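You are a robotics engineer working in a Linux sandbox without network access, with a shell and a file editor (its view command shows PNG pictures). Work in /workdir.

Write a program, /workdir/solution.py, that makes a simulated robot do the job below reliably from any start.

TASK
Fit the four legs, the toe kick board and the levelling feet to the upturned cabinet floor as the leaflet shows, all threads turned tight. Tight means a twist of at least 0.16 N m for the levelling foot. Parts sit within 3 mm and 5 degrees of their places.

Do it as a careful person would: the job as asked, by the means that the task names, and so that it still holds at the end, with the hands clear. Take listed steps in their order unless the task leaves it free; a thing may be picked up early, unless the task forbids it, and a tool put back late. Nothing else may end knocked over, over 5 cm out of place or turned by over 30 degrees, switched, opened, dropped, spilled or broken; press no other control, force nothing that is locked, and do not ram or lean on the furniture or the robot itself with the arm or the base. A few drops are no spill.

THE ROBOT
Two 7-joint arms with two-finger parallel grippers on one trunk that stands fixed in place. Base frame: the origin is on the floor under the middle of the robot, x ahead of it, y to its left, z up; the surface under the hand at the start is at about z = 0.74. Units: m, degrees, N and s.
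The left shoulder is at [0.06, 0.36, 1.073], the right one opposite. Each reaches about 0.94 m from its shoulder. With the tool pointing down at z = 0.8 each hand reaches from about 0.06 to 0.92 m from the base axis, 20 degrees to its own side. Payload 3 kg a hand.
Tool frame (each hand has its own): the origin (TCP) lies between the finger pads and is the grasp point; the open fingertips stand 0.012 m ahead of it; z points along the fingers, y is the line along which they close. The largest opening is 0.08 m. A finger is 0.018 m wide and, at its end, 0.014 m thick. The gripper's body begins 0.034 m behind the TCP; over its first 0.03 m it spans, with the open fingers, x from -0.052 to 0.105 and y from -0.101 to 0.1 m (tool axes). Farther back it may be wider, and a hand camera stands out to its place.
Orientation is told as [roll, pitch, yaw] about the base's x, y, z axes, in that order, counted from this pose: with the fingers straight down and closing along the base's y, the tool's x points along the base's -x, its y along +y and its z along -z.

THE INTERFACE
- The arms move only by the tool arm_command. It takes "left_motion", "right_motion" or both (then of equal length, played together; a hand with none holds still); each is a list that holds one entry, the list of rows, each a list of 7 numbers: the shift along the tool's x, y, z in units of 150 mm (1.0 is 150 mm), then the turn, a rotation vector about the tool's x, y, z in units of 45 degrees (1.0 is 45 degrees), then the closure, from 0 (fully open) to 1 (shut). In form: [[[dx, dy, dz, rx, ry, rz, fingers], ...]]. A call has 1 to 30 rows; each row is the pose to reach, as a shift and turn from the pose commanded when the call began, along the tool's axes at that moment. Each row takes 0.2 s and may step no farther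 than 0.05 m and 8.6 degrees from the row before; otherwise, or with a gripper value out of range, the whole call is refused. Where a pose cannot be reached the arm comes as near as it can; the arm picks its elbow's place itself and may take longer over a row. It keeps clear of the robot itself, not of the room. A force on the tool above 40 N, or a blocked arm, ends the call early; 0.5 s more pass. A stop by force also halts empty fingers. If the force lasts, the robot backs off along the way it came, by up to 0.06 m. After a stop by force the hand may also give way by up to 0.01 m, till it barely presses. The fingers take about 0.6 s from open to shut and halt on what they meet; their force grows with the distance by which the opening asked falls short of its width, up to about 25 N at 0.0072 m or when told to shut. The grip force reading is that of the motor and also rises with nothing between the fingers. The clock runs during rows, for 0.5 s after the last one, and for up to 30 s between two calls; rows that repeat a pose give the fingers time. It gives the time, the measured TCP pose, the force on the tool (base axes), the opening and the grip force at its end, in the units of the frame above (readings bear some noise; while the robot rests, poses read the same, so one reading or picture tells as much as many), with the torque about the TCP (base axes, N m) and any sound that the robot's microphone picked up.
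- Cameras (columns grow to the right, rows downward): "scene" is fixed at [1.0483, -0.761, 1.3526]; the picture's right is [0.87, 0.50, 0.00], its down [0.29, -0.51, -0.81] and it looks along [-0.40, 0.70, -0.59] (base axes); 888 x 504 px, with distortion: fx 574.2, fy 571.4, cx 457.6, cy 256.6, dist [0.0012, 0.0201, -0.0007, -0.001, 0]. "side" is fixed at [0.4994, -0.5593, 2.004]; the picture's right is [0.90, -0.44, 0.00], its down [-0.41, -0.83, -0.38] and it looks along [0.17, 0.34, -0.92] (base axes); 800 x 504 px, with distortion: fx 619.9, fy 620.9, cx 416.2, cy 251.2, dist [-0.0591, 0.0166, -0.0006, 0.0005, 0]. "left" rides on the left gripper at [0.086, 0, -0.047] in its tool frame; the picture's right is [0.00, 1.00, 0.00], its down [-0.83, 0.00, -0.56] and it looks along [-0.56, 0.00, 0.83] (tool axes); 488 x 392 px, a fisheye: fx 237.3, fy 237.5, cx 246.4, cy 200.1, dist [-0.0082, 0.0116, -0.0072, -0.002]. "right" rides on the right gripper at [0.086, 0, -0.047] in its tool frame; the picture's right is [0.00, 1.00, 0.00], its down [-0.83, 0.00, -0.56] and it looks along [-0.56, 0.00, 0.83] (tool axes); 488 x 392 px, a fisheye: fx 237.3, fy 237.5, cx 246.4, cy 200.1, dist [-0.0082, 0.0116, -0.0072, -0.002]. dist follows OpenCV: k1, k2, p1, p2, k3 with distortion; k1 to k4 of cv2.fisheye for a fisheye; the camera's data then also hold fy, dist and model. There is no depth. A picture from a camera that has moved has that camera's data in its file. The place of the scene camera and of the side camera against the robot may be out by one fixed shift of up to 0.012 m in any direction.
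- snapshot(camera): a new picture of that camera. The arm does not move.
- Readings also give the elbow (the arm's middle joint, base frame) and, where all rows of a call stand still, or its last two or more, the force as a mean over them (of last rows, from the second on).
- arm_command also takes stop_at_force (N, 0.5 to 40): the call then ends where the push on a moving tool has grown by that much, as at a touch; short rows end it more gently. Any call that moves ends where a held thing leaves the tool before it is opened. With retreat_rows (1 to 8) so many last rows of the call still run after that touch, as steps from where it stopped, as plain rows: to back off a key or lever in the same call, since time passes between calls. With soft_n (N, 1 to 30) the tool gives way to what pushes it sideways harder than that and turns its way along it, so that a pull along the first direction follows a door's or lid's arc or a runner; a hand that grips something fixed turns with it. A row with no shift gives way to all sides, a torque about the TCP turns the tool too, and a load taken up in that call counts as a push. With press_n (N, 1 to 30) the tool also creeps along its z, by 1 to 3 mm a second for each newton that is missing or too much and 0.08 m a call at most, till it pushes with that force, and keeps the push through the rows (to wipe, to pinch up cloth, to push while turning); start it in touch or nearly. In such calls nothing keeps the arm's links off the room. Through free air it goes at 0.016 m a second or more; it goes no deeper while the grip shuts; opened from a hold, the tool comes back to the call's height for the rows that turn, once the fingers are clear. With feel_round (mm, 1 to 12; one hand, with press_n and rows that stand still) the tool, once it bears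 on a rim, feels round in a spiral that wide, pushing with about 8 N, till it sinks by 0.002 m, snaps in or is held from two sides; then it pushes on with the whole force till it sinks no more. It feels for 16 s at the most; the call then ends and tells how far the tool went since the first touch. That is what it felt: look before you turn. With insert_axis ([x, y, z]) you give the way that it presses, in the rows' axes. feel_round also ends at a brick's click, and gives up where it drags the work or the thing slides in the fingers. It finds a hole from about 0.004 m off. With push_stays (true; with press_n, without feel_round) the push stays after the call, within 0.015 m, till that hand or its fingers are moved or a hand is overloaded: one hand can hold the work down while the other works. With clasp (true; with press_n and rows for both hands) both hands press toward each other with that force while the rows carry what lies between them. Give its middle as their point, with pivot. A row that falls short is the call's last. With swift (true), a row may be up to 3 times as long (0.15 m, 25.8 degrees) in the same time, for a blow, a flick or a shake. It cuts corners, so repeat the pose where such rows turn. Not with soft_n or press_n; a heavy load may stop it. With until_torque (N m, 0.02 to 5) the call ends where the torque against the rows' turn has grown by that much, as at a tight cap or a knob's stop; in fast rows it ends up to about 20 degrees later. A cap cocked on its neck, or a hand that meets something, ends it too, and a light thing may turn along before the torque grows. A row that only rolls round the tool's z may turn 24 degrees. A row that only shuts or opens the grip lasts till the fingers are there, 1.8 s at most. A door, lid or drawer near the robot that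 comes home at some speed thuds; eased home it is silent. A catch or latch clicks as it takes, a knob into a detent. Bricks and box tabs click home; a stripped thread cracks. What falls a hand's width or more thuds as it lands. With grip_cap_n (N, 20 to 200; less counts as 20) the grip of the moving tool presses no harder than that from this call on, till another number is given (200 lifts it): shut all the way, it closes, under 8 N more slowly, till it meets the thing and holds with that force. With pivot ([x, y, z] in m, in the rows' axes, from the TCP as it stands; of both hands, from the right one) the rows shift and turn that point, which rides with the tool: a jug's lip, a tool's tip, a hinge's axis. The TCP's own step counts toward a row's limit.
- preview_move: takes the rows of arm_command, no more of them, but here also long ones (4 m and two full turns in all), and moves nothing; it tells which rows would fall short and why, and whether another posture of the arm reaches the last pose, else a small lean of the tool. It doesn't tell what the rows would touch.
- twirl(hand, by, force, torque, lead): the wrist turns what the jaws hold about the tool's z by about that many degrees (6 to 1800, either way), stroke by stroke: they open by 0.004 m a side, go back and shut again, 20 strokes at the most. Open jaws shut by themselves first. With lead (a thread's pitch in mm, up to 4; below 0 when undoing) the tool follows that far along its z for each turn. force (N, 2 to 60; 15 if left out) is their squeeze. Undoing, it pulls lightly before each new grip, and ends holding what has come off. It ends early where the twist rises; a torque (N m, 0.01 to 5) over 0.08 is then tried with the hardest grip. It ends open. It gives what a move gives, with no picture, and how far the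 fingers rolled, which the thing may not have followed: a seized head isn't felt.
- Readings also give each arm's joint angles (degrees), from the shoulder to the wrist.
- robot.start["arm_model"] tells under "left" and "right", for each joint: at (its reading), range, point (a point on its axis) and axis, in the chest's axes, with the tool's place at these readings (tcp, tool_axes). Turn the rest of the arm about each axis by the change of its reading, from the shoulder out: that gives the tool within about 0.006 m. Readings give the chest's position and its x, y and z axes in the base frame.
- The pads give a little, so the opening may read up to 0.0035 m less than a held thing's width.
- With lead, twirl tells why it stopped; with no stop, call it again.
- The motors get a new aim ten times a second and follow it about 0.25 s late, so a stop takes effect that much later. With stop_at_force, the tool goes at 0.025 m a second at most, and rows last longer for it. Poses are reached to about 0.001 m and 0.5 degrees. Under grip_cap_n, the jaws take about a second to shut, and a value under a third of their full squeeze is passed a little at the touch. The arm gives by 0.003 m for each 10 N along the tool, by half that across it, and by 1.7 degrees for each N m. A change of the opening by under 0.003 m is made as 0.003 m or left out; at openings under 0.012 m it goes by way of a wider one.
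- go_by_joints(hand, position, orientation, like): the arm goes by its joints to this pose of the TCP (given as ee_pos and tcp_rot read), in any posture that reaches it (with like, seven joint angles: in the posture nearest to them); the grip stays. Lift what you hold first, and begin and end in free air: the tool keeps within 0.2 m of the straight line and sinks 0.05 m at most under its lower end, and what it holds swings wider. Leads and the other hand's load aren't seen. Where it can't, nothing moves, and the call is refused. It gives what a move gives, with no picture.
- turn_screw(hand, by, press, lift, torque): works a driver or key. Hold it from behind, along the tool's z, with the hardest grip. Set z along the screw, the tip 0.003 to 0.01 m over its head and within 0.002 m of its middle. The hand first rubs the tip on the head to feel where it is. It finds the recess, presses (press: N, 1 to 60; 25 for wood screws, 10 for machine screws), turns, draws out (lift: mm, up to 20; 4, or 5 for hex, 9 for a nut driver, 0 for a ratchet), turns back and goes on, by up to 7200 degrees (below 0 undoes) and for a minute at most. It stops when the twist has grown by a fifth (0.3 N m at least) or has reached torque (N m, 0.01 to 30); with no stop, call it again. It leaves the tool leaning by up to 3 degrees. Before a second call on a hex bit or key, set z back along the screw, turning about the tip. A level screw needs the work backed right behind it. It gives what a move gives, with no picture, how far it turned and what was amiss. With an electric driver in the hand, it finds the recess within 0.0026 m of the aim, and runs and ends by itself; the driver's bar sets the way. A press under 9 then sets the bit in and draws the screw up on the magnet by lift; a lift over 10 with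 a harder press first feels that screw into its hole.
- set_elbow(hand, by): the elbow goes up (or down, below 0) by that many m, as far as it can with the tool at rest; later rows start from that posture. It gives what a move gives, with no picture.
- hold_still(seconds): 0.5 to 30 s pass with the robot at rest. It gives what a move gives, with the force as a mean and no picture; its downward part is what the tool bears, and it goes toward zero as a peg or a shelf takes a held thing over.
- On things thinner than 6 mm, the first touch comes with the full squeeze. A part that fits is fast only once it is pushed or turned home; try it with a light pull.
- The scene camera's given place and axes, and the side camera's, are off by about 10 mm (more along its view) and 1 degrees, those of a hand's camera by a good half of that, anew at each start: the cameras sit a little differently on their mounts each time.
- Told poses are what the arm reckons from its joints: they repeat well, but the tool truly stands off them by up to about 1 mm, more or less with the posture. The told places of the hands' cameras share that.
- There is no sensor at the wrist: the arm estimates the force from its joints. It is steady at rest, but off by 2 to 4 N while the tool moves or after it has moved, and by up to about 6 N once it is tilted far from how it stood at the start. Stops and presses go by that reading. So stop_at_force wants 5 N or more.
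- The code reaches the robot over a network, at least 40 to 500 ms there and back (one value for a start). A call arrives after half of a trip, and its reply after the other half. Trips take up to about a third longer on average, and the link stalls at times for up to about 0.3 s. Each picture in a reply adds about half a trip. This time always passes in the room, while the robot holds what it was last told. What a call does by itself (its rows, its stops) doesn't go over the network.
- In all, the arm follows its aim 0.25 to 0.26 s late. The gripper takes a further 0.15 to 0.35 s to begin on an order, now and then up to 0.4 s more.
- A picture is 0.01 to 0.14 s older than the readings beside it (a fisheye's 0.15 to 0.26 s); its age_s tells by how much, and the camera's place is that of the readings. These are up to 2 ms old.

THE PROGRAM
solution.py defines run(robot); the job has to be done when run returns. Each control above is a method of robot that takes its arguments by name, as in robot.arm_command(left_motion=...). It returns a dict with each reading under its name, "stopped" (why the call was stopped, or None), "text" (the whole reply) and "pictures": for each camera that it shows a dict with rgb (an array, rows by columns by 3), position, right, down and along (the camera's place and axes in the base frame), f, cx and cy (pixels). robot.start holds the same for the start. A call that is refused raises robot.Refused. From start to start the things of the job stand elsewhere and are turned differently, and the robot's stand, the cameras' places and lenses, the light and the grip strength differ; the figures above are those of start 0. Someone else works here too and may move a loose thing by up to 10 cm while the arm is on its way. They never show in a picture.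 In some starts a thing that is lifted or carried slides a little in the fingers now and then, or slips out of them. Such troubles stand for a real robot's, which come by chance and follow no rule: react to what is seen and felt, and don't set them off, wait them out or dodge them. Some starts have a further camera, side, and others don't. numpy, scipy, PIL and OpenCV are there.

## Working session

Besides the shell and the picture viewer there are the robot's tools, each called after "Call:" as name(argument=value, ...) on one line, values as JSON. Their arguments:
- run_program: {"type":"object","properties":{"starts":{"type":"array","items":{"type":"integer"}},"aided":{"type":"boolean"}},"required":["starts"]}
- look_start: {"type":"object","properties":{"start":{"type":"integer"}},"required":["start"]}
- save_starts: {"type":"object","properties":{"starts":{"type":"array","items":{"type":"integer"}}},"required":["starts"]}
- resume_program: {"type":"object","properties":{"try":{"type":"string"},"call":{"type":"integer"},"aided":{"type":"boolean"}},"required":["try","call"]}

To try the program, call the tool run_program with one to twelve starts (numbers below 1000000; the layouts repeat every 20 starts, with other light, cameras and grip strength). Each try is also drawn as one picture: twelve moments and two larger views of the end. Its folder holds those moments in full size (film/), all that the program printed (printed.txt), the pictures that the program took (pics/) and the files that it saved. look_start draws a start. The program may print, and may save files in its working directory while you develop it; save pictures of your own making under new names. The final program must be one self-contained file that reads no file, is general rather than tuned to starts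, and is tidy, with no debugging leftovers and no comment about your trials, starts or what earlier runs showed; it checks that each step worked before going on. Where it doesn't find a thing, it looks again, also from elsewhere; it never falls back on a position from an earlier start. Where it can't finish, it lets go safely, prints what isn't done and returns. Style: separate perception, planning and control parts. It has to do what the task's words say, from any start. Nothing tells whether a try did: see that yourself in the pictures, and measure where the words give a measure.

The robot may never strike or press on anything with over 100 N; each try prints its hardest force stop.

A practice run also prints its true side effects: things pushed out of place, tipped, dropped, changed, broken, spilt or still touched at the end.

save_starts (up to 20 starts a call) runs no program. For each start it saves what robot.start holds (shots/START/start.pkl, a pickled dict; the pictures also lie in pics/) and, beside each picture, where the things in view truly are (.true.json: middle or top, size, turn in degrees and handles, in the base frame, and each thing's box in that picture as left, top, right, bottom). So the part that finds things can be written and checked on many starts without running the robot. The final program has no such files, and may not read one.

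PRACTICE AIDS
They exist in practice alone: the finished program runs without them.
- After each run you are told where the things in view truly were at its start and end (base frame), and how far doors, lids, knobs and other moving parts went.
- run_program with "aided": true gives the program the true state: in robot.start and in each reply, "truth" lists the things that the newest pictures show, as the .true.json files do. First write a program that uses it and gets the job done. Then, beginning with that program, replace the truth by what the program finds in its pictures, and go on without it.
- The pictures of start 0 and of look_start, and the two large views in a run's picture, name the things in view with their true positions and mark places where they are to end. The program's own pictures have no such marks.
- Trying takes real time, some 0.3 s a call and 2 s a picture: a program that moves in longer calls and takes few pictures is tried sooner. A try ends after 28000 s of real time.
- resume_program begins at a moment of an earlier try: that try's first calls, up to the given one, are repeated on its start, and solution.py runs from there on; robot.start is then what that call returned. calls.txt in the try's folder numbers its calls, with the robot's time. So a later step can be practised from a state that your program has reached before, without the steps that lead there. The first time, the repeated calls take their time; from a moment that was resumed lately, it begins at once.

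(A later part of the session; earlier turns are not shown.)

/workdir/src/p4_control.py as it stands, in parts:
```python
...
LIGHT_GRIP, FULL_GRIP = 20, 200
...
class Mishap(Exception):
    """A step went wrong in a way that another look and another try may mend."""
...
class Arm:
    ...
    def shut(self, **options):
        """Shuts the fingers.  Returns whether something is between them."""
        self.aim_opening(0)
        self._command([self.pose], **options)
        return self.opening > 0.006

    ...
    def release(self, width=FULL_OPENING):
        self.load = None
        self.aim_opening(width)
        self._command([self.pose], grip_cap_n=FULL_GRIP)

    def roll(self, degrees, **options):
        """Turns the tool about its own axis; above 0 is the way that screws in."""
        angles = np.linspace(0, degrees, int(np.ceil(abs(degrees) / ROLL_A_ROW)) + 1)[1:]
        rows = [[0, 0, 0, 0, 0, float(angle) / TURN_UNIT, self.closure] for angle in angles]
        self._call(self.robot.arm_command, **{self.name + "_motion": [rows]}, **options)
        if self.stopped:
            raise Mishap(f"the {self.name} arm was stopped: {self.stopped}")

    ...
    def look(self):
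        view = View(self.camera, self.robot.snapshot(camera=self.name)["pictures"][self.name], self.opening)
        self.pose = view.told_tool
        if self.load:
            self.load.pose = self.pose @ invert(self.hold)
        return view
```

```bash
cd /workdir && cat build.sh && wc -l src/* && grep -n "meets_twist" -n src/*.py
```

```text
#!/bin/bash
# build.sh [final | hookfile]
cd /workdir
cat src/p*.py > solution.py
if [ "$1" != final ]; then if [ -n "$1" ]; then sed "/^#HOOK/r $1" debug.py >> solution.py; else cat debug.py >> solution.py; fi; fi
python -c "import solution" && rm -rf __pycache__
   228 src/p1_model.py
   724 src/p2_perception.py
   469 src/p3_planning.py
   170 src/p4_control.py
   515 src/p5_job.py
  2106 total
src/p4_control.py:146:    def meets_twist(self, torque):
src/p5_job.py:504:        met = arm.meets_twist(TIGHTENING_TORQUE)
```

```bash
cd /workdir && cat src/p4_control.py
```

```text
# =============================================================================================
# Control
# =============================================================================================

SHIFT_UNIT, TURN_UNIT, ROWS_A_CALL, TURN_A_ROW, ROLL_A_ROW = 0.15, 45.0, 22, 7.5, 20
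LIGHT_GRIP, FULL_GRIP = 20, 200
# How far the tool goes in a row.
LONGEST_STEP, FREE_STEP, NEAR_STEP, FEELING_STEP, SLOW_STEP, CREEPING_STEP = 0.045, 0.035, 0.02, 0.01, 0.008, 0.002


class Mishap(Exception):
    """A step went wrong in a way that another look and another try may mend."""


def spaced(waypoints, step):
    """Evenly spaced poses along waypoints, from after the first to the last."""
    turns = [rotation_between(a, b) for a, b in zip(waypoints, waypoints[1:])]
    efforts = np.cumsum([0] + [max(distance(a, b) / step, np.linalg.norm(turned) / TURN_A_ROW, 1e-6)
                               for a, b, turned in zip(waypoints, waypoints[1:], turns)])
    poses = []
    for index in np.interp(np.linspace(0, efforts[-1], int(efforts[-1]) + 2)[1:], efforts, range(len(efforts))):
        k = min(int(index), len(turns) - 1)
        share = index - k
        pose = waypoints[k] @ turn(turns[k], share * np.linalg.norm(turns[k]))
        pose[:3, 3] += share * (waypoints[k + 1][:3, 3] - waypoints[k][:3, 3])
        poses.append(pose)
    return poses


class Arm:
    """One arm with its gripper and its camera, and the part that it holds."""

    def __init__(self, robot, name):
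        self.robot, self.name = robot, name
        self.reach = Reach(np.add(robot.start["chest position"], robot.start["arm_model"][name]["point"][0]))
        self.closure, self.load, self.hold, self.at_work = 0.0, None, None, False
        self._read(robot.start)
        self.camera = HandCamera(robot.start["pictures"][name], self.pose)

    def _read(self, reply):
        self.pose = shift(reply[self.name + "_ee_pos"])
        self.pose[:3, :3] = Rotation.from_euler("xyz", reply[self.name + "_tcp_rot"], degrees=True).as_matrix()
        self.pose = self.pose @ TOOL_DOWN
        self.opening, self.stopped = reply[self.name + "_gripper_width"], reply.get("stopped") or ""
        self.twist = -self.pose[:3, 2] @ reply[self.name + "_moment"]
        if self.load:
            self.load.pose = self.pose @ invert(self.hold)
            if "left the tool" in self.stopped or self.opening < 0.004:
                part, self.load = self.load, None
                part.lose()
                raise Mishap(f"the {part.kind} left the fingers")

    def _motion(self, poses):
        rows = [[*transform(invert(self.pose), pose[:3, 3]) / SHIFT_UNIT,
                 *rotation_between(self.pose, pose) / TURN_UNIT, self.closure] for pose in poses]
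        return {self.name + "_motion": [np.array(rows).tolist()]}

    def _call(self, control, **arguments):
        try:
            self._read(control(**arguments))
        except self.robot.Refused as refusal:
            raise Mishap(f"a call for the {self.name} arm was refused: {refusal}") from refusal

    def _command(self, poses, **options):
        """Goes along poses, by more rows to the first of them if the last call fell short."""
        poses = [*spaced([self.pose, poses[0]], LONGEST_STEP), *poses[1:]]
        self._call(self.robot.arm_command, **self._motion(poses), **options)

    def can_follow(self, waypoints):
        try:
            return "short" not in self.robot.preview_move(**self._motion(waypoints))["text"]
        except self.robot.Refused:
            return False

    def follow(self, stretches):
        """Goes through free air along stretches, each some waypoints and a step, and comes to rest."""
        poses = [self.pose]
        for waypoints, step in stretches:
            poses += spaced([poses[-1], *waypoints], step)
        poses = poses[1:] + poses[-1:] * 3
        for part in np.array_split(poses, -(-len(poses) // ROWS_A_CALL)):
            self._command(part)
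            if self.stopped:
                self.at_work = True
                raise Mishap(f"the {self.name} arm was stopped: {self.stopped}")

    def go(self, goal, step=NEAR_STEP):
        self.follow([([goal], step)])

    def feel_toward(self, waypoints, force, step=FEELING_STEP):
        """Goes slowly along waypoints till the push grows by a force.  Returns whether it got there."""
        poses = spaced([self.pose, *waypoints], step)
        for part in np.array_split(poses + poses[-1:], -(-len(poses) // ROWS_A_CALL)):
            self._command(part, stop_at_force=force)
            if self.stopped:
                return False
        return True

    def feel_for_hole(self, force):
        """Presses the held part down on a rim and feels round for the hole."""
        self._command([self.pose] * 3, press_n=force, feel_round=4, insert_axis=list(-self.pose[2, :3]))

    def press(self, force):
        """Creeps along the fingers till they press with a force."""
        self._command([self.pose] * 4, press_n=force)

    def press_toward(self, goal, force):
        """Goes slowly to a pose while it keeps pressing down with a force."""
        self._command(spaced([self.pose, goal], 0.004), press_n=force, insert_axis=list(-self.pose[2, :3]))

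    def wait(self, seconds):
        self._call(self.robot.hold_still, seconds=seconds)

    def aim_opening(self, width):
        """Sets the opening that the fingers go to with the next motion."""
        self.closure = float(np.clip(1 - width / FULL_OPENING, 0, 1))

    def coming_opening(self):
        """The opening that the fingers will have on the next motion."""
        return self.opening if self.load else (1 - self.closure) * FULL_OPENING

    def shut(self, **options):
        """Shuts the fingers.  Returns whether something is between them."""
        self.aim_opening(0)
        self._command([self.pose], **options)
        return self.opening > 0.006

    def take(self, part, hold):
        self.load, self.hold, part.place = part, hold, None

    def release(self, width=FULL_OPENING):
        self.load = None
        self.aim_opening(width)
        self._command([self.pose], grip_cap_n=FULL_GRIP)

    def roll(self, degrees, **options):
        """Turns the tool about its own axis; above 0 is the way that screws in."""
        angles = np.linspace(0, degrees, int(np.ceil(abs(degrees) / ROLL_A_ROW)) + 1)[1:]
        rows = [[0, 0, 0, 0, 0, float(angle) / TURN_UNIT, self.closure] for angle in angles]
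        self._call(self.robot.arm_command, **{self.name + "_motion": [rows]}, **options)
        if self.stopped:
            raise Mishap(f"the {self.name} arm was stopped: {self.stopped}")

    def meets_twist(self, torque):
        """Grips lightly, turns by small steps and lets go.  Returns whether the twist rose by a torque.

        The twist is read between the steps, since the reading is steady only at rest.  Once it has
        risen, it has to last through one more and longer step; at a hard stop the light grip slips.
        """
        width = self.opening
        if not self.shut(grip_cap_n=LIGHT_GRIP):
            raise Mishap("there was nothing between the fingers to turn")
        enough = self.twist + torque
        for _ in range(10):
            self.roll(4)
            if self.twist > enough:
                self.roll(12)
                break
        met = self.twist > enough
        self.release(width)
        return met

    def look(self):
        view = View(self.camera, self.robot.snapshot(camera=self.name)["pictures"][self.name], self.opening)
        self.pose = view.told_tool
        if self.load:
            self.load.pose = self.pose @ invert(self.hold)
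        return view
```

```bash
cd /workdir && cat src/p5_job.py
```

```text
# =============================================================================================
# The job
# =============================================================================================

TIGHTENING_TORQUE = 0.38  # the 0.16 N m that are asked for, with a wide margin for the error of the reading
HOLD_DOWN_FORCE, STROKE, MOST_STROKES, TIP_OPENING = 12, 240, 8, 0.036
MOST_STEPS, GRIP_PLAY, UNDOING_TURN = 90, 6, 40
SEARCH_SPOTS = [(0.72, -0.2), (0.72, 0.1), (0.72, -0.5), (0.72, 0.35), (0.88, -0.3), (0.88, 0.2), (0.7, -0.7)]


class CannotGoOn(Exception):
    """The job cannot be finished."""


class Job:
    """The leaflet's steps: the legs, the board, the feet."""

    def __init__(self, robot):
        self.arms = [Arm(robot, "right"), Arm(robot, "left")]
        self.scene = Scene()
        self.planner = Planner(self.scene, self.arms)
        self.working_place, self.redone = None, Counter()
        self.screwed, self.tight, self.passed = set(), set(), set()

    def do(self):
        """Takes one step after the other, each chosen from how things stand after the last."""
        for _ in range(MOST_STEPS):
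            try:
                if not self.step():
                    return
            except Mishap as mishap:
                print("Trying again:", mishap)
        raise CannotGoOn("too much went wrong")

    def step(self):
        """Does what is to be done next.  Returns False when there is nothing left."""
        scene = self.scene
        for arm in self.arms:
            self.free(arm)
        if self.working_place is None:
            self.survey()
        if scene.board.lost:
            self.passed.clear()  # its fall may have knocked a leg askew
        if scene.floor.lost:
            for part in scene.strays():
                part.lose()  # the floor may have pushed it along
        while scene.lost:
            self.find(min(scene.lost, key=scene.things.index))
        if any(foot.place is None for foot in self.screwed):
            raise CannotGoOn("a leg has fallen out with its foot screwed in")
        if scene.strays():
            self.move_one_of(scene.loose(scene.strays()[0].kind))
            return True
        for kind, parts in scene.stages.items():
            slack = [part for part in parts if kind == "foot" and part not in self.tight]
            if (scene.loose(kind) or slack) and not self.floor_is_handy():
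                self.draw_floor()
            elif scene.loose(kind):
                self.move_one_of(scene.loose(kind))
            elif slack:
                self.tighten(slack[0])
            elif not self.passed >= set(parts):
                self.inspect(parts)
            else:
                continue
            return True
        return False

    def move_one_of(self, parts):
        move = self.first_possible(self.planner.next_moves(parts))
        self.passed -= {move.part, *parts}
        self.tight -= {move.part, *parts}
        if isinstance(move, Drag):
            self.drag(move)
        else:
            self.carry(move)

    def stand_clear(self):
        """Leaves both hands empty and away from the work."""
        for _ in range(3):
            try:
                for arm in self.arms:
                    self.free(arm)
                self.make_way()
                return
            except Mishap as mishap:
                print("While drawing back:", mishap)

    def left_to_do(self):
        """In words, what has not been done."""
        counts = Counter(part.kind for parts in self.scene.stages.values() for part in parts
                         if part.lost or part not in self.passed)
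        return ", ".join(f"{count} x {kind}" for kind, count in counts.items())

    # ---- Getting about

    def travel(self, arm, goal):
        """Takes an arm to a pose over whatever is in the way, the other arm being out of its way."""
        self.make_way(arm)
        self.pass_over(arm, goal)

    def pass_over(self, arm, goal):
        """Takes an arm over everything to a pose.  Where there is little room, it feels its way down."""
        obstacles, opening = Obstacles(self.scene.known(arm.load)), arm.coming_opening()
        if not obstacles.admit(arm.reach, goal, opening):
            raise Mishap(f"there is no room where the {arm.name} hand was to go")
        crossing = route(arm.reach, arm.pose, goal, opening, obstacles, arm.load)
        stretches = [(crossing[:1], NEAR_STEP), (crossing, NEAR_STEP if arm.load else FREE_STEP)]
        if obstacles.admit(arm.reach, goal, opening, WIDE_BERTH):
            arm.follow(stretches + [([goal], NEAR_STEP)])
            return
        arm.follow(stretches)
        if not any(arm.feel_toward([goal], force) for force in (10, 12)):
            arm.at_work = True
            self.scene.floor.lose()
            raise Mishap(f"the {arm.name} hand met something on its way down")

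    def make_way(self, arm=None):
        for other in self.arms:
            if other is not arm and distance(other.pose, other.reach.rest) > 0.02:
                self.pass_over(other, other.reach.rest)

    def nearest_arm(self, position):
        return max(self.arms, key=lambda arm: arm.reach.spare(tool_at([*position[:2], 0.9])))

    def first_possible(self, moves):
        """The first of some moves whose poses the arm says that it reaches."""
        for move in moves:
            arm = move.arm
            self.make_way(arm)
            stops = [arm.pose, raised(move.start, HOVER), move.start, raised(move.end, HOVER), move.end]
            if arm.can_follow([pose for a, b in zip(stops, stops[1:]) for pose in arm.reach.between(a, b, 6)[1:]]):
                return move
            self.planner.failed_tools.append(move.start)
        raise CannotGoOn("a part lies where no hand can take it")

    # ---- Looking

    def look(self, arm):
        self.scene.views.append(arm.look())
        return self.scene.views[-1]

    def look_around(self, spot, arm=None):
        arm, views = arm or self.nearest_arm(spot), []
        arm.aim_opening(FULL_OPENING)
        for pose in arm.reach.vantages(spot):
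            self.travel(arm, pose)
            views.append(self.look(arm))
        return views

    def survey(self):
        """Finds out how each camera sits on its hand, and where everything is."""
        scene = self.scene
        views = [view for arm in self.arms for view in self.calibrate(arm)]
        for thing in (scene.rack, scene.board):
            scene.search(views, thing)
            thing.lose()
        views = self.find(scene.rack)
        scene.take_stock(views, scene.legs)
        scene.take_stock(views, scene.feet)
        views = self.find(scene.board)
        if not scene.search(views, scene.holder, [standing("holder", scene.board.pose)]):
            self.find(scene.holder)
        scene.note_place(scene.board)
        self.working_place = self.planner.working_place()
        if self.working_place is None:
            raise CannotGoOn("there is no room for the cabinet floor within reach")

    def calibrate(self, arm):
        floor = self.scene.floor
        for spot in ([] if floor.pose is None else [floor.pose[:2, 3]]) + SEARCH_SPOTS:
            views = self.look_around(spot, arm)
            if self.scene.search(views, floor, camera=arm.camera):
                return views
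        raise CannotGoOn("the cabinet floor is not to be seen")

    def find(self, thing):
        """Looks for a thing where it was last, then all over the table.  Returns the views that show it."""
        scene, spots = self.scene, list(SEARCH_SPOTS)
        guesses = [place.pose() for place in scene.free_places(thing.kind)]
        if thing.pose is not None:
            last = thing.pose[:2, 3]
            spots = [last] + sorted(spots, key=lambda spot: np.linalg.norm(spot - last))
            guesses.append(thing.pose)
        for spot in spots:
            views = self.look_around(spot)
            for other in (scene.floor, scene.rack):
                if other in scene.known(thing):
                    scene.refit(views, other, CLEARLY_SEEN)
            if not scene.search(views, thing, guesses):
                continue
            if np.linalg.norm(thing.pose[:2, 3] - spot) > 0.08:
                views = self.look_around(thing.pose[:2, 3])
                if not scene.search(views, thing, [thing.pose]):
                    thing.lose()
                    continue
            scene.note_place(thing)
            return views
        raise CannotGoOn(f"a {thing.kind} is not to be found")

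    def confirm(self, view, thing):
        """Corrects the poses of a thing and of what it sits on.  What isn't there counts as lost."""
        for checked in dict.fromkeys([thing.root, thing]):
            if self.scene.is_missing(view, checked):
                place = checked.place
                checked.lose()
                if place and place.base:
                    self.confirm(view, place.base)
                raise Mishap(f"the {checked.kind} is not where it was")

    def inspect(self, parts):
        """Looks at some parts from several sides.  What doesn't sit true is to be done again."""
        scene = self.scene
        views = self.look_around(scene.floor.pose[:2, 3])
        if not scene.refit(views, scene.floor):
            scene.floor.lose()
            return
        for part in parts:
            if not scene.refit(views, part):
                part.lose()
            elif scene.misfit(part) < 0.7 + 0.15 * self.redone[part]:
                self.passed.add(part)
            else:
                self.redone[part] += 1
                self.tight.discard(part)
                if part.kind != "foot":
                    part.place = None

    # ---- Taking and letting go

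    def grasp(self, move):
        """Hovers over a thing, looks where it is now, goes down around it and shuts the fingers.

        Returns the hold: where the tool then is against the thing.
        """
        arm, part, approach = move.arm, move.part, move.grasp.approach
        arm.aim_opening(move.grasp.opening)
        with self.planner.trying(move.start):
            self.travel(arm, raised(move.start, HOVER))
        for _ in range(3):
            before = part.pose
            self.confirm(self.look(arm), part)
            goal = clear_over(part.place.base, part.pose @ approach) if part.place else part.pose @ approach
            arm.go(raised(goal, HOVER))
            if distance(before, part.pose) < 0.005:
                break
        arm.at_work = True
        step = FEELING_STEP if part.place or part is self.scene.floor else CREEPING_STEP
        there = any(arm.feel_toward([goal], force, step) for force in (10, 12)) or distance(arm.pose, goal) < 0.006
        hold = invert(part.pose) @ arm.pose if approach is move.grasp.hold else move.grasp.hold
        if not (there and arm.shut()):
            self.planner.failed_tools.append(goal)
            part.lose()
            raise Mishap(f"the fingers did not get round the {part.kind}")
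        return hold

    def let_go(self, arm):
        """Opens the fingers and draws back."""
        arm.release(min(arm.opening + FINGER_ROOM, FULL_OPENING))
        arm.go(raised(arm.pose, HOVER))
        arm.at_work = False

    def free(self, arm):
        """After a mishap: gets rid of what a hand still holds in the best way that works, and draws back."""
        for way in (self.put_back, self.put_aside, self.set_down):
            try:
                if arm.load:
                    way(arm)
            except Mishap as mishap:
                print("Trying another way:", mishap)
        if arm.at_work:
            self.let_go(arm)

    def put_back(self, arm):
        self.check_hold(arm, self.look(arm))
        self.put(self.planner.moves(arm.load, self.scene.free(self.scene.stands[arm.load.kind])))

    def put_aside(self, arm):
        self.put(self.planner.moves(arm.load, self.planner.places_aside(arm.load)))

    def set_down(self, arm, height=TABLE_Z + FINGERTIP):
        """Lowers a held part till it rests on something or the tool is at a height, and lets go."""
        arm.load.lose()
        goal = raised(arm.pose, height - arm.pose[2, 3])
        if not arm.feel_toward([goal], 8, CREEPING_STEP):
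            arm.feel_toward([goal], 6, CREEPING_STEP)
        self.let_go(arm)

    # ---- The floor

    def floor_is_handy(self):
        """The bare floor is set square with care; once it bears parts, it is not drawn for a small turn."""
        floor = self.scene.floor
        askew = 10 if self.scene.riders(floor) else 3 + self.redone[floor]
        return self.planner.is_handy(self.working_place.pose(), askew)

    def draw_floor(self):
        """Draws the floor to where the hands can work straight down at all four sockets."""
        floor, goal = self.scene.floor, self.working_place.pose()
        move = self.first_possible(self.planner.moves(floor, [self.working_place], grasps=floor_grasps(self.scene)))
        arm, hold, start = move.arm, self.grasp(move), floor.pose
        self.redone[floor] += 1
        there = arm.feel_toward([pose @ hold for pose in spaced([start, goal], 0.01)], 25)
        self.scene.move(floor, arm.pose @ invert(hold))
        if there and distance(start, goal) < 0.03:  # turned on the spot, the floor lags behind the fingers
            lag = np.clip(wrap(yaw_of(goal) - yaw_of(start)), -GRIP_PLAY, GRIP_PLAY)
            arm.feel_toward([arm.pose @ turn(arm.pose[2, :3], lag)], 25)
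        self.let_go(arm)
        self.confirm(self.look(arm), floor)

    # ---- Carrying a part to its place

    def carry(self, move):
        arm, part, source, start = move.arm, move.part, move.part.place, move.start
        arm.take(part, self.grasp(move))
        if source in self.scene.goals["foot"]:
            self.unscrew(arm, source)
        else:
            self.lift(arm, (source.depth if source else 0.02) + 0.015)
        if not move.place.base:
            self.lay_down(move)
            return
        view = self.look(arm)
        if part.kind == "board" and source is None:
            self.scene.refit_way_up(view, part)
        self.check_hold(arm, view, spigot=True)
        as_planned = list(itertools.islice(self.planner.moves(part, [move.place]), 1))
        if not as_planned:
            self.planner.failed_tools.append(start)
        self.put(itertools.chain(as_planned, self.planner.next_moves([part])))

    def lift(self, arm, height):
        with self.planner.trying(arm.pose):
            arm.go(raised(arm.pose, height), SLOW_STEP)

    def unscrew(self, arm, seat):
        """Lifts a foot out of its leg, turning it back first, since its thread may have caught.

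        It is turned with a light grip, which slips before the floor turns along.
        """
        tool = arm.pose
        arm.shut(grip_cap_n=LIGHT_GRIP)
        arm.go(raised(arm.load.pose, 0.005) @ turn(Z, UNDOING_TURN) @ arm.hold, CREEPING_STEP)
        arm.shut(grip_cap_n=FULL_GRIP)
        self.lift(arm, seat.depth + 0.01)
        view = self.look(arm)
        self.confirm(view, self.scene.floor)
        if self.scene.has_risen(view, seat.base, arm.pose[2, 3] - tool[2, 3]):
            self.planner.failed_tools.append(tool)
            self.set_down(arm, tool[2, 3])
            raise Mishap("the leg came up with the foot")

    def put(self, moves):
        """Puts down a held part by the first of some moves."""
        move = next(moves, None)
        if move is None:
            raise Mishap("there is no way to put the part down as it is held")
        try:
            (self.insert if move.place.base else self.lay_down)(move)
        except Mishap:
            if move.arm.load:
                self.planner.failed_tools.append(move.end)
            raise

    def lay_down(self, move):
        goal = move.place.pose(move.yaw) @ move.arm.hold
        self.travel(move.arm, raised(goal, 0.035))
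        self.set_down(move.arm, goal[2, 3] - 0.001)

    def drag(self, drag):
        """Draws a part out of a corner with the fingertips pressed on top of it."""
        arm = drag.arm
        arm.aim_opening(CRADLE_OPENING)
        self.planner.failed_tools.append(drag.start)
        self.travel(arm, raised(drag.start, 0.03))
        drag.part.lose()
        arm.at_work = True
        arm.feel_toward([raised(drag.start, -0.005)], 8, CREEPING_STEP)
        arm.press_toward(shift(drag.end[:3, 3] - drag.start[:3, 3]) @ arm.pose, 7)
        arm.go(raised(arm.pose, HOVER))
        arm.at_work = False

    def check_hold(self, arm, view, spigot=False):
        """Sees how the part lies in the fingers now."""
        part = arm.load
        if not self.scene.refit_held(view, part):
            arm.wait(0.5)
            raise Mishap(f"the {part.kind} does not lie in the fingers as it should")
        if spigot and part.kind == "leg":
            self.scene.refit_spigot([view], part, WELL_SEEN)
        arm.hold = invert(part.pose) @ arm.pose

    def insert(self, move):
        """Lines a held part up over its place by sight, pushes it home and lets go."""
        arm, part, place = move.arm, move.part, move.place

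        def above(height, twist=0, veers=0):
            return raised(place.pose(move.yaw + twist), height) @ np.linalg.matrix_power(place.veer, veers) @ arm.hold

        def line_up(height):
            view = self.look(arm)
            self.check_hold(arm, view)
            self.confirm(view, place.base.root)
            if place.base.place:
                self.scene.refit([view], place.base, CLEARLY_SEEN)
            arm.go(above(height))

        def height():
            return part.pose[2, 3] - place.pose()[2, 3]

        def push(goal):
            return arm.feel_toward([goal], 10) or arm.feel_toward([goal], 14)

        self.travel(arm, above(place.depth + 0.03))
        line_up(place.depth + 0.006)
        for attempt in range(4):
            line_up(place.depth + 0.003)
            for twist in self.planner.twists(move):
                if twist:
                    arm.go(above(height() + 0.003, twist), SLOW_STEP)
                push(above(0.007, twist))
                if height() < 0.009:
                    break
            if attempt and height() > place.depth - 0.003:
                arm.feel_for_hole(12)
            if height() < place.depth - 0.003:
                push(above(0.007, twist, 1 + attempt // 2))
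                push(above(-0.002, twist, 1 + attempt // 2))
            self.check_hold(arm, self.look(arm))
            if height() < 0.0012 + 0.001 * attempt:
                break
            arm.go(above(place.depth + 0.006), SLOW_STEP)
        else:
            place.base.root.lose()
            raise Mishap(f"the {part.kind} would not go in")
        if part.kind == "board":
            arm.feel_toward([above(height() + 0.001)], 10)
        part.place = place
        self.let_go(arm)
        self.confirm(self.look(arm), part)

    # ---- Tightening

    def tighten(self, foot):
        """Screws a foot in stroke by stroke and, once it sinks no more, feels whether it is tight."""
        arm = self.nearest_arm(foot.pose[:3, 3])
        self.look_down_at(arm, foot)
        self.travel(arm, self.wound_back(arm, foot, 0.03))
        arm.at_work = True
        for _ in range(MOST_STROKES):
            if self.stroke(arm, foot) > 0.7 * THREAD_PITCH * STROKE / 360:
                self.screwed.add(foot)
            elif self.is_tight(arm, foot):
                self.tight.add(foot)
                break
        arm.go(raised(arm.pose, 0.03))
        arm.at_work = False
        self.look_down_at(arm, foot)

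    def over_foot(self, foot, height):
        """The point on the axis of a foot's socket at a height over the foot."""
        return np.append(self.scene.true_seat(foot)[:2, 3], foot.pose[2, 3] + FOOT_THICKNESS + height)

    def wound_back(self, arm, foot, height):
        """The tool pose over a foot from which the wrist has a whole stroke ahead of it."""
        tool = tool_at(self.over_foot(foot, height))
        return tool @ turn(Z, arm.reach.roll(tool) - STROKE / 2)

    def look_down_at(self, arm, foot):
        position = self.over_foot(foot, 0.04)
        arm.aim_opening(2 * FOOT_RADIUS + FINGER_ROOM)
        self.travel(arm, tool_at(position, arm.reach.heading(position)))
        self.confirm(self.look(arm), foot)

    def stroke(self, arm, foot):
        """Turns a foot with the fingertips pressed on top, which keeps the loose leg down in its socket.

        Returns how far the foot sank.
        """
        def height_by_touch():
            return arm.pose[2, 3] - FINGERTIP - FOOT_THICKNESS

        arm.aim_opening(TIP_OPENING)
        arm.go(self.wound_back(arm, foot, FINGERTIP + 0.008))
        arm.press(HOLD_DOWN_FORCE)
        before = height_by_touch()
        if abs(before - foot.pose[2, 3]) > 0.006:
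            foot.lose()
            raise Mishap("the fingertips did not come down on the foot")
        arm.roll(STROKE, press_n=HOLD_DOWN_FORCE)
        foot.pose = raised(foot.pose, height_by_touch() - foot.pose[2, 3])
        arm.go(raised(arm.pose, 0.014))
        arm.roll(-STROKE)
        return before - foot.pose[2, 3]

    def is_tight(self, arm, foot):
        """Takes a foot by its rim and turns it till the twist rises.  Returns whether it did."""
        arm.aim_opening(2 * FOOT_RADIUS + FINGER_ROOM)
        arm.go(self.wound_back(arm, foot, FINGERTIP + 0.008))
        if not any(arm.feel_toward([self.wound_back(arm, foot, 0)], force) for force in (10, 12)):
            raise Mishap("the fingers did not get round the foot")
        met = arm.meets_twist(TIGHTENING_TORQUE)
        arm.go(self.wound_back(arm, foot, FINGERTIP + 0.008))
        return met


def run(robot):
    job = Job(robot)
    try:
        job.do()
    except CannotGoOn as reason:
        print(f"Not done, since {reason}: {job.left_to_do()}")
    job.stand_clear()
```

```bash
cd /workdir && diff src_bak9/p4_control.py src/p4_control.py; ls; ls -d */ | head -50
```

```text
149c149,150
<         The twist is read between the steps, since the reading is steady only at rest.
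---
>         The twist is read between the steps, since the reading is steady only at rest.  Once it has
>         risen, it has to last through one more and longer step; at a hard stop the light grip slips.
157a159
>                 self.roll(12)
a_board.txt
a_foot.txt
a_leg.txt
brief.sh
build.sh
cal.pkl
cam.py
col.py
debug.py
dev.py
dims.pkl
dims.py
ev.py
ev2.py
ev3.py
exp1.py
exp2.py
exp3.py
exp4.py
exp5.py
exp6.py
final_candidate.py
final_candidate2.py
final_candidate3.py
final_candidate4.py
final_candidate5.py
fit0.py
h_drop.py
h_flip.py
h_res.py
h_res2.py
h_res3.py
h_tw.py
lg.py
m.png
mont.py
o.png
o1.txt
o2.txt
out.txt
pics
plib.py
probe_steps.py
runs
shots
solution.py
src
src_bak1
src_bak2
src_bak3
src_bak4
src_bak5
src_bak6
src_bak7
src_bak8
src_bak9
start0
surv.py
t1.py
t10.py
t11.py
t12.py
t13.py
t14.py
t15.py
t16.py
t17.py
t18.py
t19.py
t2.py
t20.py
t21.py
t22.py
t23.py
t24.py
t25.py
t26.py
t27.py
t28.py
t29.py
t3.py
t30.py
t31.py
t31_base.txt
t31_new.txt
t32.py
t33.py
t34.py
t35.py
t36.py
t37.py
t38.py
t39.py
t4.py
t40.py
t41.py
t42.py
t43.py
t5.py
t6.py
t7.py
t8.py
t9.py
xlib.py
z.py
pics/
runs/
shots/
src/
src_bak1/
src_bak2/
src_bak3/
src_bak4/
src_bak5/
src_bak6/
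src_bak7/
src_bak8/
src_bak9/
start0/
```

```bash
cd /workdir && python - <<'EOF'
p='src/p4_control.py'
s=open(p).read()
old=s[s.index('        The twist is read between the steps'):s.index('    def look(self):')]
new='''        The twist is read between the steps, since the reading is steady only at rest.  Once it has
        risen, one longer step takes up what is left of the thread; at a hard stop the light grip slips.
        """
        width = self.opening
        if not self.shut(grip_cap_n=LIGHT_GRIP):
            raise Mishap("there was nothing between the fingers to turn")
        enough = self.twist + torque
        for _ in range(10):
            self.roll(4)
            met = self.twist > enough
            if met:
                self.roll(12)
                break
        self.release(width)
        return met

'''
s=s.replace(old,new)
open(p,'w').write(s)
EOF
./build.sh final && cp solution.py final_candidate6.py && awk 'length>120' solution.py | wc -l; wc -l solution.py; grep -n -i "debug\|truth\|open(\|TODO\|start [0-9]" solution.py | head; python -m pyflakes solution.py 2>/dev/null | head; cat brief.sh; sed -n 1,228p solution.py
```

```text
0
2106 solution.py
#!/bin/bash
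# brief.sh run  : key lines of a run's log
grep -E "MOVE|INJECT|PRINT|search|False|END|Error|misfit|PASS|WIPE" runs/$1/out.txt | tail -n +${2:-5} | sed 's/  */ /g; s/\[ /[/g; s/Trying again: //' | grep -v "injected drop" | cut -c1-${3:-150}
"""Fits four legs, the toe kick board and four levelling feet to an upturned cabinet floor.

The file has five parts: the shapes of the things, perception (hand cameras), planning (grasps
and paths), control (the arms) and the job itself.  Units are metres, degrees and newtons; a
pose is a 4 x 4 matrix in the base frame.
"""
import itertools
from collections import Counter, deque, namedtuple
from contextlib import contextmanager

import cv2
import numpy as np
from scipy.ndimage import maximum_filter1d
from scipy.optimize import linear_sum_assignment
from scipy.spatial.transform import Rotation

# =============================================================================================
# Geometry and the shapes of the things
# =============================================================================================

X, Y, Z = np.eye(3)


def unit(v):
    return v / np.maximum(np.linalg.norm(v, axis=-1, keepdims=True), 1e-12)


def wrap(degrees, period=360.0):
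    return (degrees + period / 2) % period - period / 2


def angle_between(a, b):
    return np.degrees(np.arccos(np.clip(np.sum(unit(a) * unit(b), axis=-1), -1, 1)))


def turn(axis, degrees):
    """The pose that turns about an axis through the origin."""
    pose = np.eye(4)
    pose[:3, :3] = Rotation.from_rotvec(np.radians(degrees) * unit(np.asarray(axis, float))).as_matrix()
    return pose


def shift(*vector):
    pose = np.eye(4)
    pose[:3, 3] = np.ravel(vector)
    return pose


def upright(position, yaw=0.0):
    return shift(position) @ turn(Z, yaw)


def raised(pose, metres):
    return shift(0, 0, metres) @ pose


def yaw_of(pose):
    return np.degrees(np.arctan2(pose[1, 0] - pose[0, 1], pose[0, 0] + pose[1, 1]))


def tilt_of(pose):
    return angle_between(pose[:3, 2], Z)


def transform(pose, points):
    return np.asarray(points) @ pose[:3, :3].T + pose[:3, 3]


def invert(pose):
    inverse = np.eye(4)
    inverse[:3, :3] = pose[:3, :3].T
    inverse[:3, 3] = -pose[:3, :3].T @ pose[:3, 3]
    return inverse


def distance(a, b):
    return np.linalg.norm(a[:3, 3] - b[:3, 3])


def rotation_between(a, b):
    """The turn from pose a to pose b, as a rotation vector in degrees along a's axes."""
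    return Rotation.from_matrix(a[:3, :3].T @ b[:3, :3]).as_rotvec(degrees=True)


# A solid is a box or an upright cylinder in its thing's frame.
Solid = namedtuple("Solid", "round centre half colour")


def box(colour, x, y, z):
    low, high = np.sort([x, y, z], axis=1).T
    return Solid(False, (low + high) / 2, (high - low) / 2, colour)


def cylinder(colour, radius, z, at=(0.0, 0.0)):
    return Solid(True, np.array([*at, np.mean(z)]), np.array([radius, radius, (z[1] - z[0]) / 2]), colour)


def span(middle, width):
    return middle - width / 2, middle + width / 2


TABLE_Z = 0.74
FLOOR_THICKNESS, SOCKET_HEIGHT, SOCKET_WIDTH = 0.018, 0.022, 0.036
SOCKETS = [(0.105, 0.075), (-0.105, 0.075), (0.105, -0.075), (-0.105, -0.075)]
LEG_RADIUS, LEG_HEIGHT, SPIGOT_LENGTH = 0.0169, 0.073, 0.017
FOOT_RADIUS, FOOT_THICKNESS, STUD_RADIUS, STUD_LENGTH = 0.025, 0.013, 0.0103, 0.024
THREAD_LENGTH, THREAD_PITCH = 0.012, 0.004
BOARD_HEIGHT = 0.092
RING_OFFSET, RING_RADIUS, RING_Z = 0.040, 0.0214, (-0.006, 0.010)
RACK_HEIGHT, HOLDER_HEIGHT, HOLDER_SEAT = 0.030, 0.032, 0.008
RACK_HOLES = list(itertools.product((-0.105, -0.035, 0.035, 0.105), (-0.035, 0.035)))
SKIN = 0.0002

# Origins: the floor's and the rack's at the middle of the top face, a leg's at its shoulder,
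# a foot's under its disc, the board's in the middle of its plate, the holder's on the table.
# An opening is a dark skin on the face that it is in.
SHAPES = {
    "floor": [box("wood", span(0, 0.3034), span(0, 0.259), (-FLOOR_THICKNESS, 0))] + [
        solid for x, y in SOCKETS for solid in (
            cylinder("black", 0.034, (0, 0.0033), (x, y)),
            box("black", span(x, SOCKET_WIDTH), span(y, SOCKET_WIDTH), (0, 0.0205)),
            box("hollow", span(x, 0.0227), span(y, 0.0227), span(0.0205, SKIN)))],
    "rack": [box("oak", span(0, 0.28), span(0, 0.14), (-RACK_HEIGHT, 0))] + [
        cylinder("hole", 0.012, span(0, SKIN), at) for at in RACK_HOLES],
    "holder": [box("oak", span(x, 0.04), (0.007 * side, 0.0395 * side), (0, HOLDER_HEIGHT))
               for x in (-0.06, 0.06) for side in (-1, 1)],
    "leg": [cylinder("black", LEG_RADIUS, (0, LEG_HEIGHT)),
            box("black", span(0, 0.0208), span(0, 0.0208), (-SPIGOT_LENGTH, 0)),
            cylinder("hollow", 0.0109, span(LEG_HEIGHT, SKIN))],
    "foot": [cylinder("grey", FOOT_RADIUS, (0.0013, FOOT_THICKNESS)),
             cylinder("grey", STUD_RADIUS, (-0.0215, 0.0013))],
    "board": [box("wood", span(0, 0.3037), span(0, 0.0117), span(0, 0.0914))] + [
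        solid for x in (-0.105, 0.105) for solid in (
            cylinder("black", RING_RADIUS, RING_Z, (x, -RING_OFFSET)),
            box("black", span(x, 0.017), (-0.021, -0.006), RING_Z),
            box("black", span(x, 0.039), (-0.009, -0.006), span(np.mean(RING_Z), 0.029)))],
}
# Swung out about its upper edge, the board gets its lower edge past the flanges of the sockets.
BOARD_VEER = shift(0, 0, BOARD_HEIGHT / 2) @ turn(X, 1.5) @ shift(0, 0, -BOARD_HEIGHT / 2)
STANDING_HEIGHT = {"floor": TABLE_Z + FLOOR_THICKNESS, "rack": TABLE_Z + RACK_HEIGHT, "holder": TABLE_Z}
LYING_TILT = {"leg": 90, "foot": 56}

FULL_OPENING, FINGERTIP = 0.08, 0.012
TOOL_DOWN = turn(Y, 180)


def finger_solids(opening):
    """The fingers in the tool frame."""
    return [solid for side in (-1, 1) for solid in (
        box("gripper", span(0, 0.018), (side * opening / 2, side * (opening / 2 + 0.014)), (-0.012, FINGERTIP)),
        box("gripper", span(0, 0.022), (side * (opening / 2 + 0.002), side * (opening / 2 + 0.026)),
            (-0.036, -0.008)))]


HAND_SOLIDS = [box("gripper", span(0, 0.04), span(0, 0.204), (-0.06, -0.034)),
               box("gripper", span(0, 0.064), span(0, 0.204), (-0.11, -0.055)),
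               box("gripper", (0.03, 0.105), span(0, 0.05), (-0.09, -0.034)),
               cylinder("gripper", 0.052, (-0.26, -0.06))]


class Thing:
    """A rigid thing, the pose that it is believed to have and the place that it sits in.

    A thing that is lost keeps the pose that it had last, if any.
    """

    def __init__(self, kind, pose=None, solids=None, place=None):
        self.kind, self.pose, self.solids, self.place = kind, pose, solids or SHAPES[kind], place
        self.lost = pose is None

    def at(self, pose, place=None):
        return Thing(self.kind, pose, self.solids, place)

    def lose(self):
        self.lost, self.place = True, None

    @property
    def root(self):
        """The thing on the table that this one sits on, directly or not; else itself."""
        return self.place.base.root if self.place and self.place.base else self


class Place:
    """A seat for a part on some thing (None: the table).

    The part fits it at each of the yaws, and sinks by the depth from the first touch to the seat.
    The veer is a small change of its pose on the last of that way.
    """

    def __init__(self, base, offset, yaws=(0,), depth=0.0, veer=np.eye(4)):
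        self.base, self.offset, self.yaws, self.depth, self.veer = base, offset, yaws, depth, veer

    def pose(self, yaw=0.0):
        return (self.base.pose if self.base else np.eye(4)) @ self.offset @ turn(Z, yaw)


def signed_distance(solid, points):
    """The distance from points, given in its thing's frame, to a solid; below 0 inside."""
    local = points - solid.centre
    if solid.round:
        gap = np.stack([np.hypot(local[..., 0], local[..., 1]) - solid.half[0],
                        np.abs(local[..., 2]) - solid.half[2]], axis=-1)
    else:
        gap = np.abs(local) - solid.half
    return np.linalg.norm(np.maximum(gap, 0), axis=-1) + np.minimum(gap.max(axis=-1), 0)


def surface_points(solids, spacing):
    """Points spread over the surfaces of some solids."""
    points = []
    for solid in solids:
        steps = [np.linspace(-1, 1, max(2, int(np.ceil(2 * h / spacing)) + 1)) for h in solid.half]
        grid = np.array(list(itertools.product(*steps)))
        grid = grid[np.abs(grid).max(axis=1) == 1]
        if solid.round:
            grid[:, :2] = unit(grid[:, :2]) * np.abs(grid[:, :2]).max(axis=1, keepdims=True)
        points.append(solid.centre + grid * solid.half)
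    return np.vstack(points)


SURFACES = {kind: surface_points([solid for solid in solids if solid.half.min() > SKIN], 0.008)
            for kind, solids in SHAPES.items()}


def gap_to(things, points):
    """The distance from the nearest of some points to the table or to one of the things."""
    return min([points[:, 2].min() - TABLE_Z] + [signed_distance(solid, transform(invert(thing.pose), points)).min()
                                                 for thing in things for solid in thing.solids])
```

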